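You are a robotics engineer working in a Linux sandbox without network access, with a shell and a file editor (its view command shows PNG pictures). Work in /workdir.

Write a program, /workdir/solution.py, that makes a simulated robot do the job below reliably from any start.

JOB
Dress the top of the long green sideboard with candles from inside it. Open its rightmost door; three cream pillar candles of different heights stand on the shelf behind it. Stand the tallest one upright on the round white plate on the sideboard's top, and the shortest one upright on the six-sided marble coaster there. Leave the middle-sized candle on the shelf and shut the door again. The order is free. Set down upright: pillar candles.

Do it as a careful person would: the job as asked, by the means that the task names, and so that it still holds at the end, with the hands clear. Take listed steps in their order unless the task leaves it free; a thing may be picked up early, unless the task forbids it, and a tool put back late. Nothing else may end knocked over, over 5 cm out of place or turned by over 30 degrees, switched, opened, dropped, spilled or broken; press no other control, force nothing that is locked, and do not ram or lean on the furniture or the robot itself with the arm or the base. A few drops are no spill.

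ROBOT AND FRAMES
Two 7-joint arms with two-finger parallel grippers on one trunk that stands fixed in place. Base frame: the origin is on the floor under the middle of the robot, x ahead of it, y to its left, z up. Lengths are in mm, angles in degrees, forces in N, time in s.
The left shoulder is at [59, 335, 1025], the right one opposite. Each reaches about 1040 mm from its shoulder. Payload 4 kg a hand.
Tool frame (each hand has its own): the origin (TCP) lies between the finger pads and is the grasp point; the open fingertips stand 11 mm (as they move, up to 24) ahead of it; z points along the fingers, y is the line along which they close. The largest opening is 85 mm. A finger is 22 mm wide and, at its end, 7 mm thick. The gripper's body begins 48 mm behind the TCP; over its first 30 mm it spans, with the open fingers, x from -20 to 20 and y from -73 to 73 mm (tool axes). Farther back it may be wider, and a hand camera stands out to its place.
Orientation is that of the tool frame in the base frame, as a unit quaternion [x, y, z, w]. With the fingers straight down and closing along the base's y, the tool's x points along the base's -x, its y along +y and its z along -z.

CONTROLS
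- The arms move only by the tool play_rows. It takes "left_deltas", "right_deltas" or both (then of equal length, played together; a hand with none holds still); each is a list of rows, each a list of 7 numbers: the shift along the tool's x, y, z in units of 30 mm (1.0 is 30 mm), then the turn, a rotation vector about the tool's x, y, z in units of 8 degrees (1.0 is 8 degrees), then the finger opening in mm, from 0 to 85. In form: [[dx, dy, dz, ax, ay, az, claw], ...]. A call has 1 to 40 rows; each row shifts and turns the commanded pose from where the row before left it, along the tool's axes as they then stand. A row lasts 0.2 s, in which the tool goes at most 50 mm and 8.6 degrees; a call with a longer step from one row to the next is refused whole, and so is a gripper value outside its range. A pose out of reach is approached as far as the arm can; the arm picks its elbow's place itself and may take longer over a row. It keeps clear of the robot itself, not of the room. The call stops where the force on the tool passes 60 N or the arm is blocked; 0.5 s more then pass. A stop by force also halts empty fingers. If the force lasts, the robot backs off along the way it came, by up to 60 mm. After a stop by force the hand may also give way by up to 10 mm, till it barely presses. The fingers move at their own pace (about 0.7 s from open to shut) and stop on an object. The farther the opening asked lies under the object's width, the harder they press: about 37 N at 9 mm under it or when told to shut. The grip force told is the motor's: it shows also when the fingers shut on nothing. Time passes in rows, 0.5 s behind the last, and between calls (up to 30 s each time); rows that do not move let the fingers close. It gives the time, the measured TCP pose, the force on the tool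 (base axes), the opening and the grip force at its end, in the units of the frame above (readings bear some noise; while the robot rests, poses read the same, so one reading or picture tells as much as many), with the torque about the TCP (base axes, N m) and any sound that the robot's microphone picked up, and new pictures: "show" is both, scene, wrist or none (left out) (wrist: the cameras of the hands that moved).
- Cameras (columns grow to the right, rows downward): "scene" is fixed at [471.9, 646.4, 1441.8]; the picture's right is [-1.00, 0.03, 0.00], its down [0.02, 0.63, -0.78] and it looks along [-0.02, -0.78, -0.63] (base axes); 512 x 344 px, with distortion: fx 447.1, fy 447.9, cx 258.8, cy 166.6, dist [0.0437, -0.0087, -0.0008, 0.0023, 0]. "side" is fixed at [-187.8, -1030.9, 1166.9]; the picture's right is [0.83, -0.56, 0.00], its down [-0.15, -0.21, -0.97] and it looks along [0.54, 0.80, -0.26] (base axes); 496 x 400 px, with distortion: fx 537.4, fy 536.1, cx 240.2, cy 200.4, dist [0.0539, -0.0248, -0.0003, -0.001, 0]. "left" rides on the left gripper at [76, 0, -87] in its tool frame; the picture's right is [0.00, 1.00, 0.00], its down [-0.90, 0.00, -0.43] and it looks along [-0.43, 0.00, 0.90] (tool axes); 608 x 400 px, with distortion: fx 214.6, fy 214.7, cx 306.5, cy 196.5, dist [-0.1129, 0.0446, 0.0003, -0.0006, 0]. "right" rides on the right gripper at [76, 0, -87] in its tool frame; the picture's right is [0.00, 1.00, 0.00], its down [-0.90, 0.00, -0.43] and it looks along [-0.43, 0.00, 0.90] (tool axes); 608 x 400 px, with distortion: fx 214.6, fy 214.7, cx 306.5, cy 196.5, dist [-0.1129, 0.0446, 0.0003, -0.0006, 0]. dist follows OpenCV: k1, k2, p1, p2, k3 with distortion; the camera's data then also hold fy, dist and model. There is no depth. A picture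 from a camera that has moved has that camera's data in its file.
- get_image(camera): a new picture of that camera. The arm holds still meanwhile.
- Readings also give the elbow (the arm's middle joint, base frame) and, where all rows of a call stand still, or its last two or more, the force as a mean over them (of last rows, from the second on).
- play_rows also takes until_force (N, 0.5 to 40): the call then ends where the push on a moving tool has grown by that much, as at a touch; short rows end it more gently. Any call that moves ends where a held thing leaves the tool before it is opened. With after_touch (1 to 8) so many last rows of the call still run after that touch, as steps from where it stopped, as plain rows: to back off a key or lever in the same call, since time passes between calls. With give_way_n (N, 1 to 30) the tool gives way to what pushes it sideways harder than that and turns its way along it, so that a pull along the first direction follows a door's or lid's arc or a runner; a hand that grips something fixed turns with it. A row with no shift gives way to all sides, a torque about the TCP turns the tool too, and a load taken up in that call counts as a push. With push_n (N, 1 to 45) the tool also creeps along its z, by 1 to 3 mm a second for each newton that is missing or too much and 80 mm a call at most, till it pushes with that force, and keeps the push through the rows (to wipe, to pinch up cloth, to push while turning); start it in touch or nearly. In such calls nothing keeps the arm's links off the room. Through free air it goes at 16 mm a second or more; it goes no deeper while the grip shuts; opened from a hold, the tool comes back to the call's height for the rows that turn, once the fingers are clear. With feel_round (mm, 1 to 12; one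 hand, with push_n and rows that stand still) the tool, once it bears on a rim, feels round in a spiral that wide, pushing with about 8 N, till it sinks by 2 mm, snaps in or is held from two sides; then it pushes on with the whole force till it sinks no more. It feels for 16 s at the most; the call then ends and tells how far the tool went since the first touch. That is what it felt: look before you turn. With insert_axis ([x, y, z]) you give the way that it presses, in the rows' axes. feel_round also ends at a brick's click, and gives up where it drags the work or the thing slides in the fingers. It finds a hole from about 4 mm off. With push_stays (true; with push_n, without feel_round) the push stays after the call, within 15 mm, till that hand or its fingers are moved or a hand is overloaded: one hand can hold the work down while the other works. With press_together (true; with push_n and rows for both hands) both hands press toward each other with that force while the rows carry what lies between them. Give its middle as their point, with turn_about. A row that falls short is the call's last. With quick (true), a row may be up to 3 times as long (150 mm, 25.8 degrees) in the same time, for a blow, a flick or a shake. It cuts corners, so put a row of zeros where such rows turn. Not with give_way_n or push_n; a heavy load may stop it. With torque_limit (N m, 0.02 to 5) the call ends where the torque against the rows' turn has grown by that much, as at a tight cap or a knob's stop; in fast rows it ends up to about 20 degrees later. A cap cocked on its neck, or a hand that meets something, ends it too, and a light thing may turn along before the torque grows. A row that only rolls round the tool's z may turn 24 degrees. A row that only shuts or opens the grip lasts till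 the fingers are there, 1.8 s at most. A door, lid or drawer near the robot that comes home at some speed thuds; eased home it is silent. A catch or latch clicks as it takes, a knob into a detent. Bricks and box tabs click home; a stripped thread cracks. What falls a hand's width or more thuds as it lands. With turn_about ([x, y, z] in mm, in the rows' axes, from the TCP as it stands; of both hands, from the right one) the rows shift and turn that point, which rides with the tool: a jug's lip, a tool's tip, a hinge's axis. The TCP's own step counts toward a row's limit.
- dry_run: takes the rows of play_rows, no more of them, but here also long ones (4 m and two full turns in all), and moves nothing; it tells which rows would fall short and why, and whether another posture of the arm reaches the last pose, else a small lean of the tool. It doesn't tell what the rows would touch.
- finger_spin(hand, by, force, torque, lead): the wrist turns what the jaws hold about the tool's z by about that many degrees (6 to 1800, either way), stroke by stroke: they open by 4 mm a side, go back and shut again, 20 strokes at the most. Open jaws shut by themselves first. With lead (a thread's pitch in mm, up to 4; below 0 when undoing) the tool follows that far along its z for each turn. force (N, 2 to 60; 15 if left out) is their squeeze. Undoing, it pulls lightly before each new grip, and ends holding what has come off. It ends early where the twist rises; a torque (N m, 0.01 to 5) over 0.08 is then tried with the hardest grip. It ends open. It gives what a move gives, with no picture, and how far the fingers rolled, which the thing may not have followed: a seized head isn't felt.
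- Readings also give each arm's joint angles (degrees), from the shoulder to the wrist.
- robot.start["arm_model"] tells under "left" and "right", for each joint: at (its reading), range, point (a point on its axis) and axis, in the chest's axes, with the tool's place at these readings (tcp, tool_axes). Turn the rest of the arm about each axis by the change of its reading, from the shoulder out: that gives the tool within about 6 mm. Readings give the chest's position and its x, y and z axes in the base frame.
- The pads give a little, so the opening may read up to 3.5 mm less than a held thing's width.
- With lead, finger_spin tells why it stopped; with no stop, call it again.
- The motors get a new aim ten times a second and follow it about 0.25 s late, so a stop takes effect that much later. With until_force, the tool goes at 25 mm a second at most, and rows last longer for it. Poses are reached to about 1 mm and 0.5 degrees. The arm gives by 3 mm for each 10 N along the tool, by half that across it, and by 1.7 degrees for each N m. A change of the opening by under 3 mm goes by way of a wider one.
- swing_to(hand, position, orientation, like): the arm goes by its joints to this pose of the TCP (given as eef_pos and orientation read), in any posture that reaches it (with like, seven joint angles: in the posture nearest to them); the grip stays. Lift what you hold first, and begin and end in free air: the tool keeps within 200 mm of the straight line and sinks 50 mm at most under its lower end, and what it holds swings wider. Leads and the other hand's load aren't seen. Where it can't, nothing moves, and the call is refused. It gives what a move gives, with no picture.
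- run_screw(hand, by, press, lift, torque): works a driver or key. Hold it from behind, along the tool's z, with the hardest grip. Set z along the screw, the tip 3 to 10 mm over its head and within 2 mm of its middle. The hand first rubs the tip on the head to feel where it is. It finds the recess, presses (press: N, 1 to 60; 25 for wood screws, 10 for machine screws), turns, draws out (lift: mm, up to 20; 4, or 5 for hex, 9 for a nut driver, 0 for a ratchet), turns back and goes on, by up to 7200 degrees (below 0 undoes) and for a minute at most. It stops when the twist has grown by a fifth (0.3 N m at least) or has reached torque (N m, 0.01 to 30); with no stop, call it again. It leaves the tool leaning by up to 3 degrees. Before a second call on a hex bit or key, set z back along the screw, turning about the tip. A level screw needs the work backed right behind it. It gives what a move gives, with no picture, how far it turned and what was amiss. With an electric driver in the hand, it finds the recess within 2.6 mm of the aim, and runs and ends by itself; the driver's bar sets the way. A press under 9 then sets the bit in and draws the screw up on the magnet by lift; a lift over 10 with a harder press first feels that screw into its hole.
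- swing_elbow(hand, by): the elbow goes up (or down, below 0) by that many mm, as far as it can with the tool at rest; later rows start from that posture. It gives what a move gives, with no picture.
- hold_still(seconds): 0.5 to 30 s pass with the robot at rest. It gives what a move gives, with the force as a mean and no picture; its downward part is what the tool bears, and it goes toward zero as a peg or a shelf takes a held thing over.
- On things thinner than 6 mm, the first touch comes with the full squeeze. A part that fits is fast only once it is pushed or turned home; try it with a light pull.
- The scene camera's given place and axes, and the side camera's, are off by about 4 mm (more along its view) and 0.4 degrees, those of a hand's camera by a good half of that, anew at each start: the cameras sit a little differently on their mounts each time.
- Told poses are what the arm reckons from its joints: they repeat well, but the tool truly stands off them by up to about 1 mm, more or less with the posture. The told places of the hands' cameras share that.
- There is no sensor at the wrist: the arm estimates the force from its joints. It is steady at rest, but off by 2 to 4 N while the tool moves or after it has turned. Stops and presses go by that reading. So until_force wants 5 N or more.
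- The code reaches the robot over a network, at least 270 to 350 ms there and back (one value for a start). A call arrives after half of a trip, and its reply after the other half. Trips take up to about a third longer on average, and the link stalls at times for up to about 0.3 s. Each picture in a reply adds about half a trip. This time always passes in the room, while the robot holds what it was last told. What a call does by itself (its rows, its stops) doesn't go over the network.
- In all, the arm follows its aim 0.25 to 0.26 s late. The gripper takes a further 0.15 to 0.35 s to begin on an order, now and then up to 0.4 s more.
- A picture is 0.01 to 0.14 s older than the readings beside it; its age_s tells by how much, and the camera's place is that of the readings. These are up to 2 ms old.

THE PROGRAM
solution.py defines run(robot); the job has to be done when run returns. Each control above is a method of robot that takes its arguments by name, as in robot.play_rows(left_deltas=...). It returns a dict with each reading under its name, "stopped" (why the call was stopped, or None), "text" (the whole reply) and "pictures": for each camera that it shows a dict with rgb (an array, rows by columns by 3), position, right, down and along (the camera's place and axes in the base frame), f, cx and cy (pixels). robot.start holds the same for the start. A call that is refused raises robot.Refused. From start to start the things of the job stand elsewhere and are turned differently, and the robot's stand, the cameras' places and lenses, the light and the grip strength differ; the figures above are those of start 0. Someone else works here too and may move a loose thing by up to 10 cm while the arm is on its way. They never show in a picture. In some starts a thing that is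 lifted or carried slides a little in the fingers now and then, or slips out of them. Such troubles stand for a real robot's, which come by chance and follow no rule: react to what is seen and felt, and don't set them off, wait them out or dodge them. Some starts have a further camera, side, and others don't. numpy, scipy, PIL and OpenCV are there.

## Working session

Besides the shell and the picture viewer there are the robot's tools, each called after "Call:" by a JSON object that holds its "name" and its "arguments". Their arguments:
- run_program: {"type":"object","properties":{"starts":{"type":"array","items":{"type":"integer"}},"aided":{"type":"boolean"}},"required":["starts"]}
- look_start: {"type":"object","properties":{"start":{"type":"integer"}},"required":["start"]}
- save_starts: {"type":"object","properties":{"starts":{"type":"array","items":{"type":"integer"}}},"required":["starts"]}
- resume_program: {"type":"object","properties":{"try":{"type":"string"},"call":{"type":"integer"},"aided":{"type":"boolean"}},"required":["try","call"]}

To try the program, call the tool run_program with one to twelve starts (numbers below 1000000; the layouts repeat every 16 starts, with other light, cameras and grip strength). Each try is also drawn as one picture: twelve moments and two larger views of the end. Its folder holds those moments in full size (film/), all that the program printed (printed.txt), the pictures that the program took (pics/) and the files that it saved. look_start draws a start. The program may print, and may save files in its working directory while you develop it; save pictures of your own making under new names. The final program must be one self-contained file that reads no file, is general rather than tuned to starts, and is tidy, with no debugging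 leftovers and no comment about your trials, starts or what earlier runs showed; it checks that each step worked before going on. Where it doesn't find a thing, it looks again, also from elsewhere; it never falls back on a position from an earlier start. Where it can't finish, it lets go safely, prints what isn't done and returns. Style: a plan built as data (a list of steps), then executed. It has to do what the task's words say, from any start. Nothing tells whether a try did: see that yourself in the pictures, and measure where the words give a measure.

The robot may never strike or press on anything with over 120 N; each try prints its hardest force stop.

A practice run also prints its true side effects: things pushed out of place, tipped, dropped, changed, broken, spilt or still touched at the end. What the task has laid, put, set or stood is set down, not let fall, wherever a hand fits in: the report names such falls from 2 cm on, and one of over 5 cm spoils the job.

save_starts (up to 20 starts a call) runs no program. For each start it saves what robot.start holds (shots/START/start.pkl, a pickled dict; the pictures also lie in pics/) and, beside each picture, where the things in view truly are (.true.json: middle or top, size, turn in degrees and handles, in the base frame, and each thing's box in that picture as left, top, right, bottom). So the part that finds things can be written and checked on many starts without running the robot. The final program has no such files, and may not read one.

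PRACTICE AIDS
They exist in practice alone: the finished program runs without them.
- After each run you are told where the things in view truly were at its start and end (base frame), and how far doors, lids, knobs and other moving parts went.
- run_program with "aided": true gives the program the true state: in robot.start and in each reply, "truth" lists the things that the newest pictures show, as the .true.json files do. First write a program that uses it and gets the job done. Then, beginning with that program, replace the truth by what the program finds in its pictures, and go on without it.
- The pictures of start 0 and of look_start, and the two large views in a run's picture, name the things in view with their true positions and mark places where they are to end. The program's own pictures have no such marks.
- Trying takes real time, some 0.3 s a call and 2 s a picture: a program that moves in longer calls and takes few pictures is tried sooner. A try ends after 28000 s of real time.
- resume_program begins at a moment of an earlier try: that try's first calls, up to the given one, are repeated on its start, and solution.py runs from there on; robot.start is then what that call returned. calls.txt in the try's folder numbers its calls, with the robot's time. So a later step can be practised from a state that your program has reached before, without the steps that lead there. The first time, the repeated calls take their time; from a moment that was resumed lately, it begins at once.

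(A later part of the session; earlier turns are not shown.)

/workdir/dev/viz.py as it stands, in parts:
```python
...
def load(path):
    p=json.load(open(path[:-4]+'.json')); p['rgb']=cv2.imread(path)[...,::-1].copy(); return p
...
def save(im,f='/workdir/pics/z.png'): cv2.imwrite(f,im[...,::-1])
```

```bash
cd /workdir; cat dev/p4_job.py; cat dev/d_truth.py dev/d_log.py
```

```text
# ---------------------------------------------------------------- driving the robot

def other_hand(hand):
    return HANDS[1 - HANDS.index(hand)]


class Driver:
    """Moves the arms and takes pictures, all in the sideboard's frame."""

    def __init__(self, robot):
        self.robot = robot
        self.reading = robot.start
        self.rng = np.random.default_rng(1)
        self.asked_gap = dict.fromkeys(HANDS, OPEN_GAP)
        self.aimed = {}
        self.set_site(Site())

    def set_site(self, site):
        self.site = site
        self.arms = {hand: Arm(self.robot.start, hand, site) for hand in HANDS}

    def posture(self, hand):
        return np.array(self.reading[f"{hand}_joint angles"], float)

    def gap(self, hand):
        return self.reading[f"{hand}_finger_gap"]

    def force(self, hand):
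        return np.array(self.reading[f"{hand}_wrist_force"]) @ self.site.axes

    def base_pose(self, hand):
        return (np.array(self.reading[f"{hand}_eef_pos"], float),
                Rotation.from_quat(self.reading[f"{hand}_orientation"]).as_matrix())

    def pose(self, hand):
        tcp, axes = self.base_pose(hand)
        return self.site.from_base(tcp), self.site.axes.T @ axes

    def volume(self, hand, grow=0.0):
        return self.arms[hand].volume(self.posture(hand), self.gap(hand), grow)

    def play(self, hand, rows, **options):
        """Play rows in calls of at most 40; tell why they were stopped, or None."""
        for first in range(0, len(rows), 40):
            part = [[float(x) for x in (*row, self.asked_gap[hand])] for row in rows[first:first + 40]]
            self.reading = self.robot.play_rows(**{f"{hand}_deltas": part}, **options)
            if self.reading["stopped"]:
                self.aimed.pop(hand, None)
                return self.reading["stopped"]
        return None

    def glide(self, hand, poses, stride=30.0, ease=True, **options):
        """Lead the tool straight through the poses, by at most `stride` mm a row."""
        tcp, axes = self.base_pose(hand)
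        if hand in self.aimed and length(self.aimed[hand][0] - tcp) < 5:
            tcp, axes = self.aimed[hand]
        rows = []
        for goal, goal_axes in poses:
            shift = self.site.to_base(goal) - tcp
            turn = turn_between(axes, self.site.axes @ goal_axes)
            count = max(length(shift) / stride, np.degrees(length(turn)) / min(7.5, stride / 3))
            paces = np.ones(int(count) + 1)
            if ease:
                paces = np.r_[0.2, 0.55, paces, 0.55, 0.2] if count > 1.5 else np.r_[0.5, 1.0, 0.5]
            for share in paces / paces.sum():
                rows.append(np.r_[share * shift @ axes / 30, np.degrees(share * turn @ axes) / 8])
                axes = Rotation.from_rotvec(share * turn).as_matrix() @ axes
            tcp = tcp + shift
        self.aimed[hand] = tcp, axes
        return self.play(hand, rows, **options)

    def move(self, hand, poses, stride=30.0, ease=True):
        """Glide, and make sure that the tool arrived."""
        stopped = self.glide(hand, poses, stride, ease)
        missed = length(self.pose(hand)[0] - poses[-1][0])
        if stopped or missed > 8:
            raise Failure(f"the {hand} hand ended {missed:.0f} mm from its goal ({stopped or 'out of reach'})")

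    def set_gap(self, hand, gap):
        if gap != self.asked_gap[hand] or abs(gap - self.gap(hand)) > 3:
            self.asked_gap[hand] = gap
            self.play(hand, [np.zeros(6)])
        return self.gap(hand)

    def swing(self, hand, postures):
        """Swing through the postures; tell whether the arm followed them."""
        arm = self.arms[hand]
        self.aimed.pop(hand, None)
        for goal in postures:
            for q in split_swing(arm, self.posture(hand), goal):
                tcp, axes = (part[0] for part in arm.pose(q[None])[:2])
                try:
                    self.reading = self.robot.swing_to(
                        hand=hand, position=self.site.to_base(tcp).tolist(), like=q.tolist(),
                        orientation=Rotation.from_matrix(self.site.axes @ axes).as_quat().tolist())
                except self.robot.Refused:
                    return False
                if self.reading["stopped"] or np.abs(self.posture(hand) - q).max() > 12:
                    return False
        return True

    def look(self, camera, extra=()):
        picture = self.robot.get_image(camera=camera)["pictures"][camera]
        return self.view(picture, camera, extra)

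    def view(self, picture, camera, extra=()):
        """A picture with the parts that the arms (and any extra balls) hide marked as unseen."""
        balls = [self.volume(hand) for hand in HANDS if hand != camera] + list(extra)
        return View(picture, self.site, np.vstack(balls), self.gap(camera) if camera in HANDS else None)


# ---------------------------------------------------------------- the job

@dataclass(frozen=True)
class Stand:
    """A flat thing to stand a candle on: its outline's radius, and the heights of rim and bed."""
    radius: float
    corners: int
    rim_z: float
    bed_z: float


STANDS = {"plate": Stand(100.0, 0, TOP_Z + 19, TOP_Z + 6), "coaster": Stand(50.0, 6, TOP_Z + 8, TOP_Z + 8)}


class Job(Driver):
    """The steps of the job, and what is known about the room so far."""

    def __init__(self, robot):
        super().__init__(robot)
        self.door = 0.0
        self.candles = {}
        self.stands = {}

    def room(self, without=None, idle=None):
        """The room as now known, less one candle and with an idle arm in it."""
        posts = [candle.post for name, candle in self.candles.items() if name != without]
        posts += [(*at, STANDS[name].radius, TOP_Z, STANDS[name].rim_z) for name, at in self.stands.items()]
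        return Room(self.site, self.door, tuple(posts), self.volume(idle, 10) if idle else None)

    # Getting an arm somewhere.

    def travel(self, hand, posture):
        """Swing an empty hand to a posture by a clear path; tell whether it got there."""
        for _ in range(3):
            room = self.room(idle=other_hand(hand))
            path = find_swing(self.arms[hand], self.posture(hand), posture, room, OPEN_GAP, self.rng)
            if path is None:
                return False
            if self.swing(hand, path):
                return True
        return False

    def take_post(self, hands, sights, ranges, elevations, headings=(-70, 70), keep_out=None, blockers=None):
        """Bring the camera of one of the hands to a view of the sights; tell which hand, or None."""
        batches = []
        for hand in hands:
            room = self.room(idle=other_hand(hand))
            room = room if keep_out is None else replace(room, balls=np.vstack([room.balls, keep_out]))
            batches.append(view_routes(self.arms[hand], self.posture(hand), room, sights, ranges, elevations,
                                       headings, self.rng, room.balls if blockers is None else blockers))
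        for route in best_first(batches)[:6]:
            self.set_gap(route["hand"], OPEN_GAP)
            if self.travel(route["hand"], route["start"]):
                return route["hand"]
        return None

    def make_way(self, hand, keep_out):
        """Take an arm out of the room that the other one is about to use."""
        arm, now = self.arms[hand], self.posture(hand)
        room = self.room(idle=other_hand(hand))
        room = replace(room, balls=np.vstack([room.balls, keep_out]))
        if arm.margin(now[None], room)[0] >= 15:
            return True
        spread = np.array([45, 25, 25, 25, 25, 25, 10]) * self.rng.uniform(0.3, 1.3, (1500, 1))
        q = np.vstack([now + self.rng.normal(0, spread), arm.home + self.rng.normal(0, spread)])
        tcp = self.site.to_base(arm.pose(q)[0])
        q = q[(arm.margin(q, room) > 40) & (tcp[:, 2] > 850) & (tcp[:, 0] > 100)]
        return any(self.travel(hand, goal) for goal in q[np.argsort(joint_travel(q, now))[:5]])

    def start_route(self, routes, gap, watch=None):
        """Clear the way for the first route that can be begun, go to its start and return it."""
        for route in routes[:8]:
            hand, idle = route["hand"], other_hand(route["hand"])
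            arm = self.arms[hand]
            path = find_swing(arm, self.posture(hand), route["start"], self.room(), OPEN_GAP, self.rng)
            if path is None:
                continue
            path = [self.posture(hand), *path]
            passed = [np.linspace(a, b, int(joint_travel(a, b) / 10) + 2) for a, b in zip(path, path[1:])]
            keep_out = arm.volume(np.vstack([route["postures"], *passed]), grow=25)
            if not (watch and self.watch(idle, watch, route, keep_out)) and not self.make_way(idle, keep_out):
                continue
            self.set_gap(hand, gap)
            if self.travel(hand, route["start"]):
                return route
        raise Failure("found no clear way for either arm")

    def watch(self, hand, name, route, keep_out):
        """Post a hand where it sees the stand while the other hand's candle hovers over it."""
        stand = STANDS[name]
        sights = vectors(*self.stands[name], stand.rim_z) + stand.radius * direction(np.arange(0, 360, 60))
        worker = self.arms[route["hand"]]
        hover = worker.approach(route["q"][None], route["over"], route["over axes"], 4)
        blockers = np.vstack([worker.volume(hover), held_balls(route["over"], route["rise"], 75)])
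        return self.take_post([hand], sights, (280, 560), (22, 60), (-110, 110), keep_out, blockers)

    # The door.

    def find_sideboard(self):
        self.set_site(self.see_sideboard())
        sights = vectors(0.0, np.array([TAB_V - 250, TAB_V, TAB_V + 200]), DOOR_TOP_Z)
        hand = self.take_post(HANDS, sights, (260, 380), (45, 75), (-40, 40))
        if hand is None:
            raise Failure("no camera gets a close view of the sideboard")
        self.set_site(self.see_site(self.look(hand)))

    def door_plans(self, angles):
        """The routes to the first of these door angles that can be reached with room to spare."""
        found = []
        for angle in angles:
            routes = best_first(door_routes(self.arms[hand], self.posture(hand), self.room(), self.door, angle,
                                            self.rng) for hand in HANDS)
            found += [{**route, "angle": angle} for route in routes[:6]]
            if routes and routes[0]["margin"] >= 9:
                break
        return sorted(found, key=lambda route: -route["worth"] - 0.3 * route["angle"])

    def lead_door(self, angles):
        """Take the tab, lead the door round its hinge, and let go."""
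        route = self.start_route(self.door_plans(angles), TAB_GAP)
        hand, grip = route["hand"], (route["pitch"], route["roll"])
        self.door = self.see_door(self.look(hand))
        self.move(hand, [tab_pose(self.door, *grip, 25)], 20)
        stopped = self.glide(hand, [tab_pose(self.door, *grip)], 4, until_force=10)
        if not stopped and abs(self.set_gap(hand, 0.0) - TAB_WIDTH) < 5:
            self.follow_arc(hand, grip, route["angle"])
        self.set_gap(hand, TAB_GAP)
        tcp, axes = self.pose(hand)
        self.move(hand, [(tcp - 75 * axes[:, 2], axes)], 15)
        self.door = self.see_door(self.look(hand))
        return abs(self.door - route["angle"])

    def follow_arc(self, hand, grip, goal):
        """Lead the held tab in short arcs, giving way between them to any pull along the door."""
        slack = 0.0
        while self.door != goal:
            end = goal if abs(goal - self.door) < 14 else self.door + 11 * np.sign(goal - self.door)
            angles = [self.door]
            while angles[-1] != end:
                pace = min(1.8, 0.25 + 0.25 * angles[-1], 0.5 + 0.5 * abs(angles[-1] - self.door),
                           0.5 + 0.5 * abs(end - angles[-1]))
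                angles.append(end if abs(end - angles[-1]) < pace else angles[-1] + pace * np.sign(end - self.door))
            poses = [tab_pose(angle, *grip) for angle in angles[1:]]
            poses = [(tcp + slack * direction(angle + 90), axes) for (tcp, axes), angle in zip(poses, angles[1:])]
            stopped = self.glide(hand, poses, 30, ease=False)
            tcp, shut = self.pose(hand)[0], tab_pose(0.0, *grip)[0]
            reached = np.degrees(np.arctan2(-tcp[0], tcp[1]) - np.arctan2(-shut[0], shut[1]))
            if stopped or abs(reached - end) > 1.5 or abs(self.gap(hand) - TAB_WIDTH) > 6:
                self.door = max(reached, 0.0)
                return
            self.door = end
            slack += 0.1 * self.force(hand) @ direction(end + 90)

    def open_door(self):
        for _ in range(3):
            widest = widest_door(self.room())
            if self.lead_door(np.arange(widest, max(self.door, 49), -4)) < 6:
                return
        raise Failure("the door did not open")

    def shut_door(self):
        for _ in range(3):
            if self.lead_door([0.0]) < 0.6:
                return
        raise Failure("the door did not shut")

    # The candles.

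    def find_stands(self):
        sights = vectors(150.0, np.array([60.0, 280.0, 480.0]), TOP_Z)
        hand = self.take_post(HANDS, sights, (330, 480), (50, 80))
        view = self.look(hand)
        for name in STANDS:
            self.stands[name] = self.see_stand([view], name)

    def find_candles(self):
        sights = vectors(190.0, np.array([90.0, 280.0, 460.0]), SHELF_Z + 60)
        hand = self.take_post(HANDS, sights, (300, 430), (14, 30), (-25, 25))
        self.candles = self.see_candles([self.look(hand)])

    def fetch(self, name, stand):
        """Stand a candle on a stand."""
        route = self.take(name, stand)
        self.put(route, name, stand)

    def take(self, name, stand):
        candle = self.candles[name]
        spot = np.r_[self.stands[stand], STANDS[stand].bed_z]
        routes = best_first(fetch_routes(self.arms[hand], self.posture(hand), self.room(name), candle, spot, self.rng)
                            for hand in HANDS)
        route = self.start_route(routes, OPEN_GAP, watch=stand)
        hand, axes = route["hand"], route["stand off axes"]
        self.look(hand)
        self.move(hand, [(route["stand off"], axes)])
        for back in (60, 0):
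            candle = self.candles[name] = self.see_candle([self.look(hand)], name)
            grip = candle.foot + route["rise"] * UP
            self.move(hand, [(grip - back * direction(route["heading"]), axes)], 12)
        self.look(hand)
        if abs(self.set_gap(hand, CANDLE_SQUEEZE) - 2 * CANDLE_RADIUS) > 5:
            raise Failure("no candle")
        self.look(hand)
        self.move(hand, [(grip + LIFT * UP, axes)], 8)
        self.look(hand)
        return route

    def put(self, route, name, stand):
        hand, candle = route["hand"], self.candles[name]
        for leg in ("drawn", "outside", "raised", "before"):
            self.move(hand, [(route[leg], route[leg + " axes"])], 20)
        axes = route["over axes"]
        self.look(hand)
        for _ in range(2):
            load = held_balls(self.pose(hand)[0], route["rise"], candle.height)
            self.stands[stand] = at = self.see_stand([self.look(other_hand(hand), [load])], stand)
            self.move(hand, [(vectors(*at, CARRY_Z + route["rise"]), axes)], 20)
        self.look(hand)
        down = vectors(*at, STANDS[stand].bed_z + route["rise"])
        self.move(hand, [(down + 12 * UP, axes)], 8)
        self.glide(hand, [(down - 8 * UP, axes)], 1.5, ease=False, until_force=6)
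        self.set_gap(hand, OPEN_GAP)
        tcp = self.pose(hand)[0]
        self.move(hand, [(tcp - STAND_OFF * direction(route["last heading"]) + 20 * UP, axes)], 15)
        self.candles[name] = Candle(*at, STANDS[stand].bed_z, candle.height)
        self.look(hand)
        self.look(other_hand(hand))


def held_balls(tcp, rise, height):
    heights = np.linspace(15, height - 15, 5) - rise
    return np.column_stack([tcp + heights[:, None] * UP, np.full(5, CANDLE_RADIUS + 6)])


PLAN = [
    ("find the sideboard", "find_sideboard", ()),
    ("open the rightmost door", "open_door", ()),
    ("find the plate and the coaster", "find_stands", ()),
    ("find the three candles", "find_candles", ()),
    ("stand the tallest candle on the plate", "fetch", ("tallest", "plate")),
    ("stand the shortest candle on the coaster", "fetch", ("shortest", "coaster")),
    ("shut the door", "shut_door", ()),
]


def run(robot):
    job = Job(robot)
    for index, (words, step, arguments) in enumerate(PLAN):
        try:
            getattr(job, step)(*arguments)
        except Failure as failure:
            print("Not done:", words, failure)
            return

# ---- development only: perception from truth
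class View:
    def __init__(s, *a): pass
def _site(self, *a):
    d = self.robot.truth['fourth sideboard door']; P = np.array(d['pivot']); H = np.array(d['handles'][0])
    return Site(P[0], P[1], round((np.degrees(np.arctan2(*(H - P)[1::-1])) - 92.45 - d['now']) / 5) * 5)
_N = {'tallest': 'tall', 'middle': 'medium', 'shortest': 'short'}
def _candle(self, views, name):
    t = self.robot.truth[_N[name] + ' pillar candle']; c = self.site.from_base(t['centre'])
    return Candle(c[0], c[1], t['foot_top_z'][0], t['size'][2])
Job.see_sideboard = Job.see_site = _site
Job.see_door = lambda self, v: self.robot.truth['fourth sideboard door']['now']
Job.see_stand = lambda self, v, n: self.site.from_base(self.robot.truth[{'plate': 'side plate', 'coaster': 'marble coaster'}[n]]['centre'])[:2]
Job.see_candle = _candle
Job.see_candles = lambda self, v: {n: _candle(self, v, n) for n in _N}

# ---- development only: logging wrapper
import pickle as _pk, time as _time, sys as _sys
_log = open('log.txt', 'w')
def LOG(*a):
    print(*a, file=_log, flush=True)
def _f(x, n=0):
    return '[' + ' '.join(f'{v:.{n}f}' for v in np.ravel(x)) + ']'
class Spy:
    def __init__(s, robot):
        s.r = robot; s.start = robot.start; s.Refused = robot.Refused; s.truth = {}; s.n = 0; s.job = None; s.last = robot.start; s.calls = 0
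        s.note(robot.start)
    def note(s, r):
        for t in r.get('truth', []) or []: s.truth[t['name']] = t
    def where(s):
        f = _sys._getframe(2); names = []
        while f:
            if f.f_code.co_name not in ('play', 'glide', '<genexpr>', '<module>', 'run', '_run') and 'self' in f.f_locals and isinstance(f.f_locals['self'], Driver): names.append(f.f_code.co_name)
            f = f.f_back
        return '<'.join(names[:3])
    def told(s, w, h, r):
        s.last = r; s.note(r); s.calls += 1
        j = s.job
        extra = [l for l in r['text'].split('\n') if not l.startswith(('t:', 'left_', 'right_', 'chest', 'left joints', 'right joints'))]
        aim = j.aimed.get(h)
        LOG(s.calls, f"t={r['t']}", w, h[0], _f(j.site.from_base(r[h + '_eef_pos']), 1), 'e=%.1f' % length(aim[0] - r[h + '_eef_pos']) if aim else '', 'F', _f(np.array(r[h + '_wrist_force']) @ j.site.axes), 'gap', r[h + '_finger_gap'], 'q', _f(r[h + '_joint angles']), r['stopped'] or '', ' | '.join(extra))
    def play_rows(s, **k):
        r = s.r.play_rows(**k); s.told(s.where(), 'left' if 'left_deltas' in k else 'right', r); return r
    def hold_still(s, **k):
        r = s.r.hold_still(**k); s.told(s.where(), 'left', r); return r
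    def swing_to(s, **k):
        try: r = s.r.swing_to(**k)
        except s.r.Refused as e:
            LOG('REFUSED', s.where(), e, _f(k['like'])); raise
        s.told(s.where() + ' dq=%.0f' % np.abs(np.array(r[k['hand'] + '_joint angles']) - k['like']).max(), k['hand'], r); return r
    def get_image(s, **k):
        r = s.r.get_image(**k); s.note(r); s.n += 1; s.calls += 1
        w = s.where(); LOG(s.calls, 'look', s.n, k['camera'], w)
        p = dict(r['pictures'][k['camera']]); p['png'] = cv2.imencode('.png', p.pop('rgb'))[1]
        j = s.job
        _pk.dump(dict(pic=p, cam=k['camera'], where=w, truth=dict(s.truth), reading={a: b for a, b in s.last.items() if a != 'pictures'}, model=s.start['arm_model'],
                      site=(j.site.x, j.site.y, j.site.yaw), door=j.door, candles={n: (c.u, c.v, c.z, c.height) for n, c in j.candles.items()}, stands=dict(j.stands)), open(f'look{s.n:02d}.pkl', 'wb'))
        return r
_init, _start_route, _run = Job.__init__, Job.start_route, run
def _new_init(self, robot):
    robot.job = self; _init(self, robot)
def _new_start(self, routes, *a, **k):
    r = _start_route(self, routes, *a, **k)
    LOG('ROUTE', r['hand'], ' '.join(f'{n}={v:.0f}' for n, v in r.items() if np.ndim(v) == 0 and n != 'hand'), 'end', _f(r['q']), 'cpu %.0f' % _time.process_time())
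    return r
Job.__init__, Job.start_route = _new_init, _new_start
def run(robot):
    _run(Spy(robot)); LOG('END cpu %.0f' % _time.process_time())
```

```bash
cd /workdir; ls runs/005_start0 runs/005_start0/*/ | head -70; cut -c1-230 runs/005_start0/log.txt
```

```text
runs/005_start0:
calls.txt
film
film.png
log.txt
look01.pkl
look02.pkl
look03.pkl
look04.pkl
look05.pkl
look06.pkl
look07.pkl
look08.pkl
look09.pkl
look10.pkl
look11.pkl
look12.pkl
look13.pkl
look14.pkl
look15.pkl
pics
printed.txt
solution.py

runs/005_start0/film/:
00_0s.png
01_15s.png
02_26s.png
03_37s.png
04_53s.png
05_65s.png
06_71s.png
07_85s.png
08_99s.png
09_112s.png
10_130s.png
11_137s.png

runs/005_start0/pics/:
000_left.json
000_left.png
000_right.json
000_right.png
000_scene.json
000_scene.png
000_side.json
000_side.png
002_left.json
002_left.png
007_left.json
007_left.png
026_left.json
026_left.png
030_left.json
030_left.png
036_left.json
036_left.png
051_right.json
051_right.png
053_right.json
053_right.png
056_right.json
056_right.png
058_right.json
058_right.png
060_right.json
060_right.png
063_right.json
063_right.png
070_right.json
1 t=2.3 swing<travel<take_post dq=1 l [-19.1 485.5 924.3]  F [-0 1 0] gap 85.2 q [-8 42 -32 77 15 55 156]  
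2 look 1 left look<find_sideboard
3 t=8.1 swing<travel<make_way dq=1 r [-191.1 -200.6 949.4]  F [1 0 1] gap 85.2 q [-47 38 -49 86 32 79 141]  
4 t=9.5 set_gap<start_route<_new_start l [-19.3 485.5 924.2]  F [-0 1 -1] gap 62.4 q [-8 42 -32 77 15 55 156]  
5 t=12.4 swing<travel<start_route dq=0 l [-46.9 466.8 810.6]  F [-0 0 1] gap 62.4 q [-2 48 -35 93 52 40 120]  
ROUTE left margin=14 cost=2 pitch=74 roll=180 seed=29 worth=12 angle=69 end [69 55 -19 70 24 74 18] cpu 4
6 look 2 left look<lead_door<open_door
7 t=15.3 move<lead_door<open_door l [-33.0 467.0 763.4] e=0.4 F [0 0 0] gap 62.4 q [0 53 -32 92 56 36 118]  
8 t=18.4 lead_door<open_door l [-25.1 466.7 739.3] e=0.9 F [-2 -0 0] gap 62.4 q [1 56 -30 90 58 34 116]  
9 t=20.5 set_gap<lead_door<open_door l [-25.2 467.9 740.1] e=1.6 F [-2 2 1] gap 33.5 q [1 56 -30 90 58 34 116]  
10 t=23.7 follow_arc<lead_door<open_door l [-114.0 454.5 740.0] e=1.5 F [2 2 1] gap 33.5 q [13 48 -19 106 62 27 88]  
11 t=26.3 follow_arc<lead_door<open_door l [-199.0 424.0 740.1] e=1.2 F [-1 3 4] gap 33.5 q [28 44 -12 115 63 25 63]  
12 t=29.0 follow_arc<lead_door<open_door l [-276.5 378.2 739.8] e=0.9 F [1 2 1] gap 33.5 q [41 44 -12 117 56 30 45]  
13 t=31.7 follow_arc<lead_door<open_door l [-343.1 318.8 739.7] e=0.9 F [0 2 4] gap 33.5 q [51 46 -15 112 46 38 33]  
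14 t=34.3 follow_arc<lead_door<open_door l [-397.4 247.6 739.4] e=0.9 F [0 3 1] gap 33.5 q [60 50 -17 99 36 48 24]  
15 t=36.9 follow_arc<lead_door<open_door l [-437.0 167.3 739.4] e=1.1 F [2 1 1] gap 33.5 q [67 57 -18 82 28 60 18]  
16 t=38.5 follow_arc<lead_door<open_door l [-445.4 144.1 739.4] e=0.9 F [2 3 2] gap 33.5 q [68 59 -18 76 26 64 16]  
17 t=40.6 set_gap<lead_door<open_door l [-445.4 144.3 739.3] e=1.0 F [0 2 -0] gap 62.4 q [68 59 -18 76 26 64 16]  
18 t=43.4 move<lead_door<open_door l [-453.0 124.9 810.4] e=0.9 F [-1 1 -3] gap 62.4 q [69 54 -19 70 24 74 18]  
19 look 3 left look<lead_door<open_door
20 t=45.9 set_gap<take_post<find_stands l [-452.8 125.1 809.9] e=1.5 F [-0 2 -2] gap 85.2 q [69 54 -19 70 24 74 18]  
21 t=52.7 swing<travel<take_post dq=0 l [-27.5 210.4 912.4]  F [1 3 -5] gap 85.2 q [48 56 -16 67 72 67 -97]  
22 look 4 left look<find_stands
23 t=58.4 swing<travel<take_post dq=1 l [-80.7 236.6 770.9]  F [3 2 -2] gap 85.2 q [47 66 -21 71 75 69 -21]  
24 t=63.3 swing<travel<take_post dq=2 l [-152.4 278.1 649.8]  F [-0 -1 1] gap 85.2 q [46 77 -25 75 77 71 55]  
25 t=65.5 swing<travel<take_post dq=3 l [2.3 227.5 662.1]  F [-3 -1 -1] gap 85.2 q [45 82 -16 66 101 61 64]  
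26 look 5 left look<find_candles
27 t=70.8 swing<travel<take_post dq=2 l [-88.8 248.8 685.2]  F [-2 -2 -1] gap 85.2 q [41 74 -28 82 98 68 78]  
28 t=73.7 swing<travel<take_post dq=1 l [-205.3 90.0 819.9]  F [0 -0 -1] gap 85.2 q [41 50 -29 91 75 31 89]  
29 t=77.2 swing<travel<take_post dq=1 l [28.3 105.8 887.3]  F [-1 -2 0] gap 85.2 q [41 56 -11 80 125 31 74]  
30 t=81.0 swing<travel<take_post dq=1 l [119.6 159.1 853.0]  F [-1 -2 1] gap 85.2 q [23 64 -5 57 122 -24 72]  
31 t=84.8 swing<travel<take_post dq=0 l [96.4 321.0 900.2]  F [-1 -3 -0] gap 85.2 q [4 72 -0 34 122 -78 69]  
32 t=89.5 swing<travel<start_route dq=2 r [-244.2 415.4 833.6]  F [1 2 2] gap 85.2 q [0 63 -46 92 -21 36 73]  
33 t=94.0 swing<travel<start_route dq=1 r [-55.7 390.7 593.7]  F [2 1 6] gap 85.2 q [14 84 -37 88 -33 -32 44]  
34 t=96.7 swing<travel<start_route dq=1 r [-32.1 278.5 540.0]  F [3 2 5] gap 85.2 q [22 93 -31 86 -39 -65 27]  
35 t=99.5 swing<travel<start_route dq=2 r [-62.2 177.6 574.7]  F [2 -1 3] gap 85.2 q [31 103 -26 84 -47 -99 12]  
ROUTE right margin=12 cost=5 heading=-20 pitch=15 roll=0 under=60 rise=80 seed=1 aside=0 back=100 shift=0 swerve=0 out heading=-20 last heading=-15 lead in=0 worth=7 end [18 67 -39 113 -51 -99 27] cpu 8
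36 look 6 right look<take<fetch
37 t=102.8 move<take<fetch r [93.5 177.8 555.1] e=0.1 F [2 0 4] gap 85.2 q [26 106 -21 56 -44 -76 28]  
38 look 7 right look<take<fetch
39 t=106.2 move<take<fetch r [154.7 155.3 554.4] e=0.6 F [3 0 2] gap 85.2 q [23 108 -20 45 -44 -67 33]  
40 look 8 right look<take<fetch
41 t=109.3 move<take<fetch r [210.7 135.3 554.1] e=1.0 F [3 0 3] gap 85.2 q [22 112 -20 28 -46 -56 42]  
42 look 9 right look<take<fetch
43 t=111.5 set_gap<take<fetch r [210.9 135.2 555.0] e=0.2 F [2 -1 4] gap 68.8 q [22 112 -20 28 -46 -56 42]  
44 look 10 right look<take<fetch
45 t=114.0 move<take<fetch r [212.8 134.7 571.1] e=2.8 F [2 -1 7] gap 68.8 q [21 109 -20 33 -45 -58 41]  
46 look 11 right look<take<fetch
47 t=117.4 move<put<fetch r [118.5 169.4 571.2] e=2.7 F [7 -3 6] gap 68.8 q [24 104 -21 55 -43 -74 30]  
48 t=121.5 move<put<fetch r [-62.3 169.1 569.7] e=0.8 F [3 0 4] gap 68.8 q [30 103 -25 84 -46 -98 11]  
49 t=126.4 move<put<fetch r [-62.3 169.8 885.7] e=1.0 F [4 0 -3] gap 68.4 q [25 61 -35 115 -63 -98 22]  
50 t=129.7 move<put<fetch r [91.5 146.8 885.2] e=1.0 F [3 -0 -2] gap 68.4 q [14 62 -29 99 -47 -77 35]  
51 look 12 right look<put<fetch
52 look 13 left look<put<fetch
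53 t=132.1 move<put<fetch r [96.7 145.6 885.2] e=0.7 F [4 -1 -1] gap 68.4 q [14 62 -29 98 -47 -76 35]  
54 look 14 left look<put<fetch
55 t=134.1 move<put<fetch r [96.6 145.8 885.4] e=1.0 F [3 -0 -1] gap 68.4 q [14 62 -29 98 -47 -76 35]  
56 look 15 right look<put<fetch
57 t=137.0 move<put<fetch r [97.5 146.7 872.7] e=14.8 F [1 -2 16] gap 68.4 q [14 64 -29 97 -45 -78 34]  
END cpu 8
```

```bash
cd /workdir; cat dev/mont.py dev/viz.py; ls runs/005_start0/pics | tail -14; cut -c1-200 runs/005_start4/log.txt | tail -26; cut -c1-200 runs/005_start9/log.txt | tail -12
```

```text
import sys
from PIL import Image, ImageDraw
out, cols, *fs = sys.argv[1:]
cols=int(cols)
ims=[Image.open(f).convert('RGB') for f in fs]
w=max(i.size[0] for i in ims); h=max(i.size[1] for i in ims)
M=Image.new('RGB',(w*cols,h*((len(ims)+cols-1)//cols)))
for i,(im,f) in enumerate(zip(ims,fs)):
    ImageDraw.Draw(im).text((3,3),f[-32:],fill=(255,255,0))
    M.paste(im,((i%cols)*w,(i//cols)*h))
M.save(out)
import numpy as np, pickle, cv2, json, glob
from base import rz
def K(p): return np.array([[p['f'],0,p['cx']],[0,p.get('fy',p['f']),p['cy']],[0,0,1.]])
def Rc(p): return np.array([p['right'],p['down'],p['along']],float)
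def proj(p,X):
    c=(np.atleast_2d(X)-np.array(p['position']))@Rc(p).T
    return cv2.projectPoints(c.astype(float),np.zeros(3),np.zeros(3),K(p),np.array(p['dist'],float))[0][:,0]
def ray(p,uv):
    n=cv2.undistortPointsIter(np.array(uv,float).reshape(-1,1,2),K(p),np.array(p['dist'],float),None,None,(3,50,1e-9))[:,0]
    return np.c_[n,np.ones(len(n))]@Rc(p)
def onz(p,uv,z):
    d=ray(p,uv); o=np.array(p['position']); return o+d*((z-o[2])/d[:,2])[:,None]
def load(path):
    p=json.load(open(path[:-4]+'.json')); p['rgb']=cv2.imread(path)[...,::-1].copy(); return p
def frame(s):
    for f in glob.glob(f'/workdir/shots/{s%16}/pics/*.true.json'):
        for t in json.load(open(f))['things']:
            if t['name'].startswith('fourth'):
                P=np.array(t['pivot']);H=np.array(t['handles'][0])
                return P,round((np.degrees(np.arctan2(*(H - P)[1::-1])) - 92.45) / 5) * 5
def box(lo,hi):
    c=[np.array([[lo,hi][i>>k&1][k] for k in range(3)],float) for i in range(8)]
    return [np.linspace(c[i],c[i^(1<<k)],12) for i in range(8) for k in range(3) if not i>>k&1]
def draw(p,lines,scale=2,gamma=.6,col=(0,255,0),im=None):
    if im is None:
        im=cv2.resize((255*(p['rgb']/255.)**gamma).astype(np.uint8),None,fx=scale,fy=scale,interpolation=cv2.INTER_CUBIC)
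    for l in lines:
        c=(l-np.array(p['position']))@Rc(p).T
        l=l[(c[:,2]>10)&(np.hypot(c[:,0],c[:,1])<2*c[:,2])]
        if len(l)>1: cv2.polylines(im,[((proj(p,l)+.5)*scale*16-8).astype(np.int32)],False,col,1,cv2.LINE_AA,4)
    return im
def save(im,f='/workdir/pics/z.png'): cv2.imwrite(f,im[...,::-1])
058_right.json
058_right.png
060_right.json
060_right.png
063_right.json
063_right.png
070_right.json
070_right.png
071_left.json
071_left.png
073_left.json
073_left.png
075_right.json
075_right.png
28 t=81.7 swing<travel<start_route dq=2 l [-20.2 210.7 611.2]  F [0 0 -2] gap 85.2 q [57 98 1 43 64 82 -45]  
29 t=88.0 swing<travel<start_route dq=2 l [-61.7 202.2 575.0]  F [0 -1 -2] gap 85.2 q [63 103 2 48 75 80 -151]  
ROUTE left margin=12 cost=3 heading=-10 pitch=15 roll=0 under=60 rise=80 seed=1 aside=0 back=100 shift=0 swerve=0 out heading=-10 last heading=-15 lead in=0 worth=9 end [56 68 1 72 83 76 -138] cpu 12
30 look 6 left look<take<fetch
31 t=90.9 move<take<fetch l [34.0 202.2 554.6] e=0.9 F [-2 -1 -2] gap 85.2 q [56 104 7 50 78 72 -153]  
32 look 7 left look<take<fetch
33 t=94.3 move<take<fetch l [97.6 191.2 554.2] e=1.0 F [-0 -1 -2] gap 85.2 q [50 105 10 48 80 67 -152]  
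34 look 8 left look<take<fetch
35 t=97.4 move<take<fetch l [156.8 181.4 554.0] e=1.5 F [-0 -2 -2] gap 85.2 q [45 106 13 44 82 63 -149]  
36 look 9 left look<take<fetch
37 t=99.3 set_gap<take<fetch l [156.1 180.7 554.2] e=0.9 F [1 -2 -1] gap 69.6 q [45 106 13 44 82 63 -149]  
38 look 10 left look<take<fetch
39 t=101.9 move<take<fetch l [156.4 180.3 568.1] e=0.9 F [0 -2 -8] gap 69.6 q [45 104 11 48 84 63 -150]  
40 look 11 left look<take<fetch
41 t=105.2 move<put<fetch l [58.8 197.2 569.8] e=1.3 F [5 -2 2] gap 69.2 q [54 103 8 52 79 70 -153]  
42 t=108.8 move<put<fetch l [-63.0 196.4 570.0] e=1.9 F [1 -1 -2] gap 68.8 q [64 104 3 45 72 79 -148]  
43 t=114.4 move<put<fetch l [-62.2 196.1 883.6] e=2.1 F [1 -1 -5] gap 68.8 q [63 63 2 79 74 82 -142]  
44 t=118.2 move<put<fetch l [107.1 98.4 882.9] e=2.2 F [-2 -0 -8] gap 68.8 q [47 68 6 66 85 65 -132]  
45 look 12 left look<put<fetch
46 look 13 right look<put<fetch
47 t=120.6 move<put<fetch l [107.1 98.3 883.3] e=1.9 F [-2 -0 -7] gap 68.8 q [47 68 6 66 85 65 -132]  
48 look 14 right look<put<fetch
49 t=122.5 move<put<fetch l [107.1 98.3 883.3] e=1.9 F [-2 -1 -6] gap 68.8 q [47 68 6 66 85 65 -132]  
50 look 15 left look<put<fetch
51 t=125.5 move<put<fetch l [110.2 97.2 866.8] e=9.4 F [3 1 7] gap 68.8 q [47 70 7 65 85 65 -133]  
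END cpu 13
14 t=39.8 follow_arc<lead_door<open_door l [-438.5 163.1 739.3] e=1.5 F [-4 1 3] gap 33.4 q [75 47 -2 110 46 37 -139]  
15 t=42.1 follow_arc<lead_door<open_door l [-455.0 108.6 739.5] e=1.8 F [-3 0 1] gap 33.4 q [80 49 -4 103 38 44 -143]  
16 t=43.8 set_gap<lead_door<open_door l [-454.5 108.5 739.6] e=2.2 F [-3 -1 -0] gap 62.3 q [80 49 -4 103 38 44 -144]  
17 t=46.7 move<lead_door<open_door l [-462.0 77.4 808.7] e=2.3 F [-1 -1 -1] gap 62.3 q [81 43 -8 99 33 56 -140]  
18 look 3 left look<lead_door<open_door
19 t=50.4 swing<travel<take_post dq=1 r [97.9 162.6 985.8]  F [1 1 -2] gap 85.1 q [11 33 46 89 -53 57 -133]  
20 look 4 right look<find_stands
21 t=52.8 set_gap<take_post<find_candles l [-461.9 77.5 808.6] e=2.2 F [-2 -1 -0] gap 85.1 q [81 43 -8 99 33 56 -140]  
22 t=55.2 swing<travel<take_post dq=2 l [-293.7 228.5 894.4]  F [-2 -3 -0] gap 85.1 q [55 42 -9 78 28 64 -144]  
23 t=61.2 swing<travel<take_post dq=4 l [6.9 275.0 634.0]  F [-1 -0 1] gap 85.1 q [39 89 -12 61 -0 -32 -147]  
24 look 5 left look<find_candles
END cpu 2
```

```bash
cd /workdir; P=runs/005_start0/pics; python3 dev/mont.py /tmp/m.png 3 $(ls $P/*.png | tail -9); python3 - <<'E'
import pickle,numpy as np
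for s in (0,4):
  for i in range(8,16):
    try: d=pickle.load(open(f'/workdir/runs/005_start{s}/look{i:02d}.pkl','rb'))
    except: continue
    t=d['truth']['tall pillar candle']
    print(s,i,d['cam'],d['where'],t['centre'],t.get('foot_top_z'),d['reading']['right_eef_pos'],d['reading']['left_eef_pos'],{k:v for k,v in t.items() if k not in('name','centre','foot_top_z','size','box')})
E
```

```text
0 8 right look<take<fetch [874.0, -165.0, 545.0] [475.0, 615.0] [817.7, -144.7, 554.4] [759.4, 20.6, 900.3] {'yaw': -104.0, 'tilt': 0}
0 9 right look<take<fetch [874.0, -165.0, 545.0] [475.0, 615.0] [873.7, -164.7, 554.1] [759.4, 20.6, 900.3] {'yaw': -104.0, 'tilt': 0}
0 10 right look<take<fetch [874.0, -165.0, 545.0] [475.0, 615.0] [873.9, -164.8, 555.0] [759.3, 20.6, 900.3] {'yaw': -103.0, 'tilt': 0}
0 11 right look<take<fetch [874.0, -164.0, 545.0] [475.0, 615.0] [875.8, -165.3, 571.1] [759.2, 20.6, 900.2] {'yaw': -101.0, 'tilt': 0}
0 12 right look<put<fetch [752.0, -152.0, 849.0] [779.0, 919.0] [754.5, -153.2, 885.2] [759.5, 20.6, 900.2] {'yaw': -96.0, 'tilt': 0}
0 13 left look<put<fetch [752.0, -152.0, 849.0] [779.0, 919.0] [754.5, -153.2, 885.2] [759.5, 20.6, 900.2] {'yaw': -96.0, 'tilt': 0}
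0 14 left look<put<fetch [757.0, -153.0, 849.0] [779.0, 919.0] [759.7, -154.4, 885.2] [759.4, 20.6, 900.1] {'yaw': -96.0, 'tilt': 0}
0 15 right look<put<fetch [757.0, -153.0, 849.0] [779.0, 919.0] [759.6, -154.2, 885.4] [759.4, 20.6, 900.1] {'yaw': -96.0, 'tilt': 0}
4 8 left look<take<fetch [734.0, 141.0, 545.0] [475.0, 615.0] [742.6, -132.8, 834.0] [684.8, 107.2, 554.2] {'yaw': -72.0, 'tilt': 0}
4 9 left look<take<fetch [734.0, 141.0, 545.0] [475.0, 615.0] [742.6, -132.8, 834.0] [733.6, 142.1, 554.0] {'yaw': -72.0, 'tilt': 0}
4 10 left look<take<fetch [734.0, 141.0, 545.0] [475.0, 615.0] [742.6, -132.8, 834.0] [733.6, 141.2, 554.2] {'yaw': -72.0, 'tilt': 0}
4 11 left look<take<fetch [734.0, 141.0, 559.0] [489.0, 629.0] [742.7, -132.8, 833.9] [734.1, 141.1, 568.1] {'yaw': -72.0, 'tilt': 0}
4 12 left look<put<fetch [768.0, 55.0, 855.0] [781.0, 929.0] [742.7, -132.8, 833.9] [757.2, 48.3, 882.9] {'yaw': -69.0, 'tilt': 7}
4 13 right look<put<fetch [768.0, 55.0, 855.0] [781.0, 930.0] [742.7, -132.8, 833.9] [757.2, 48.3, 882.9] {'yaw': -69.0, 'tilt': 7}
4 14 right look<put<fetch [768.0, 55.0, 855.0] [781.0, 930.0] [742.7, -132.8, 833.9] [757.2, 48.2, 883.3] {'yaw': -69.0, 'tilt': 7}
4 15 left look<put<fetch [768.0, 55.0, 855.0] [781.0, 930.0] [742.7, -132.8, 833.9] [757.2, 48.2, 883.3] {'yaw': -69.0, 'tilt': 7}
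```

```bash
cd /workdir; P=runs/005_start0/pics; python3 dev/mont.py /tmp/m.png 3 $P/051_right.png $P/053_right.png $P/056_right.png $P/058_right.png $P/060_right.png $P/063_right.png $P/070_right.png $P/071_left.png $P/075_right.png; cat runs/005_start0/calls.txt | tail -12 | cut -c1-200; cat runs/005_start0/printed.txt
```

```text
46 114.4 s get_image
47 117.4 s play_rows
48 121.5 s play_rows
49 126.4 s play_rows
50 129.7 s play_rows
51 130.0 s get_image
52 130.5 s get_image
53 132.1 s play_rows
54 132.4 s get_image
55 134.1 s play_rows
56 134.4 s get_image
57 137.0 s play_rows
Not done: stand the tallest candle on the plate the right hand ended 15 mm from its goal (out of reach)
```

View /tmp/m.png

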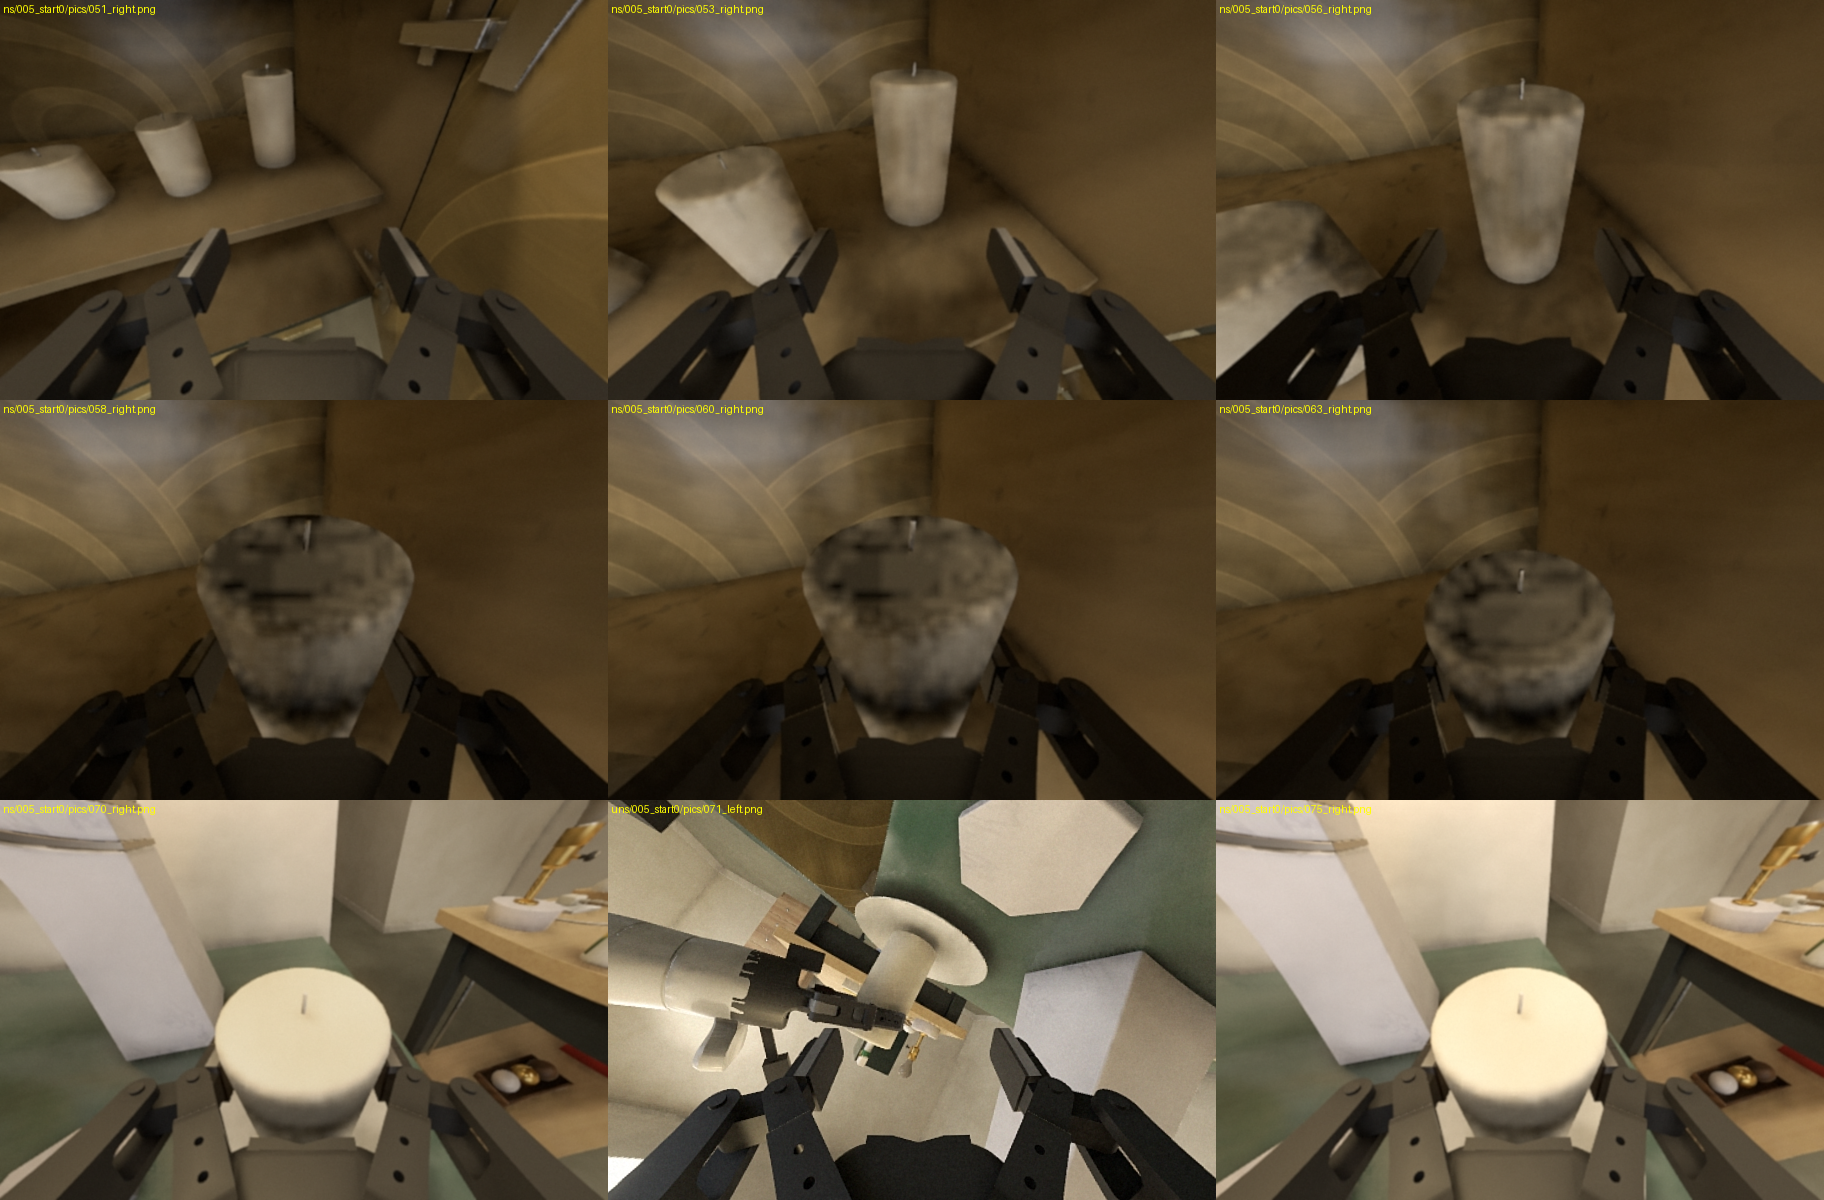

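```bash
cd /workdir/dev; cat t_plan.py layouts.py; python3 - <<'E'
import pickle,numpy as np
d=pickle.load(open('/workdir/runs/005_start9/look05.pkl','rb'))
print(d['candles'],d['stands'],d['door'],d['site'])
E
ls ../runs/004_start9/pics ../runs/003_start0/pics | grep png | tr '\n' ' '
```

```text
import sys,time
exec(open('p1_geo.py').read()+open('p2_plan.py').read())
from layouts import *
np.set_printoptions(precision=0,suppress=True,linewidth=200)
for s in map(int,sys.argv[1:]):
    st=pickle.load(open(f'../shots/{s}/start.pkl','rb')); P,y,pl,co=layout(s); site=Site(P[0],P[1],y)
    arms={h:Arm(st,h,site) for h in HANDS}; rng=np.random.default_rng(0)
    room=Room(site); w=widest_door(room); t=time.time()
    for ang in np.arange(w,50,-5):
        r=best_first(door_routes(arms[h],arms[h].home,room,0,ang,rng) for h in HANDS)
        if r and r[0]['margin']>6: break
    print(s,'widest',w,'door',ang,[(k,np.round(r[0][k]) if k!='hand' else r[0][k]) for k in('hand','margin','pitch','roll','start')] if r else None,'%.1fs'%(time.time()-t))
    tall=Candle(*C[s][0],475,140);short=Candle(*C[s][1],475,75);mid=Candle(187,280,475,100)
    for c,o,spot in((tall,short,pl),(short,tall,co)):
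        room=Room(site,ang,(o.post,mid.post,(*pl[:2],100,760,780)))
        for h in HANDS:
            t=time.time(); r=best_first([fetch_routes(arms[h],arms[h].home,room,c,np.r_[spot[:2],768],rng)])
            print('   ',c.height,h,' '.join(f"{k}={r[0][k]:.0f}" for k in('margin','heading','pitch','roll','under','shift','swerve','last heading'))+str(r[0]['grip q']) if r else None,'%.1fs'%(time.time()-t))
import json,glob,re,pickle,numpy as np
from viz import frame
from base import rz
def layout(s):
    P,y=frame(s); th={}
    for f in glob.glob(f'/workdir/shots/{s%16}/pics/*.true.json'):
        for t in json.load(open(f))['things']: th[t['name']]=rz(-y)@(np.array(t['centre'])-P)
    return P,y,th['side plate'],th['marble coaster']
C={0:((211,135),(192,424)),1:((210,113),(211,426)),2:((217,113),(186,446)),3:((175,111),(195,427)),10:((186,113),(206,414)),
4:((156,180),(178,372)),5:((184,107),(209,375)),6:((177,133),(165,436)),7:((153,100),(190,382)),8:((175,83),(161,404)),11:((154,182),(188,465)),12:((156,81),(185,371)),
9:((200,110),(190,420)),13:((200,110),(190,420)),14:((200,110),(190,420)),15:((200,110),(190,420))}
{} {'plate': array([148.49242405,  74.95331881]), 'coaster': array([102.53048327, 325.97622613])} 73.2 (np.float64(469.0), np.float64(-468.0), -45)
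000_left.png 000_right.png 000_scene.png 000_side.png 002_left.png 004_left.png 007_left.png 009_left.png 012_left.png 014_left.png 022_scene.png 023_side.png 028_left.png 030_left.png 000_left.png 000_right.png 000_scene.png 000_side.png 003_left.png 006_left.png 020_left.png 023_left.png 
```

```bash
cd /workdir; python3 dev/mont.py /tmp/m.png 3 runs/005_start0/pics/036_left.png runs/004_start9/pics/028_left.png runs/004_start9/pics/030_left.png runs/003_start0/pics/020_left.png runs/003_start0/pics/023_left.png $(ls runs/005_start9/pics/*left.png | tail -1); python3 - <<'E'
from PIL import Image
import numpy as np
im=np.array(Image.open('/tmp/m.png'))/255.
Image.fromarray((255*im**.6).astype(np.uint8)).save('/tmp/m.png')
E
```

```text
Traceback (most recent call last):
  File "/workdir/dev/mont.py", line 5, in <module>
    ims=[Image.open(f).convert('RGB') for f in fs]
         ~~~~~~~~~~^^^
FileNotFoundError: [Errno 2] No such file or directory: 'runs/004_start9/pics/028_left.png'
```

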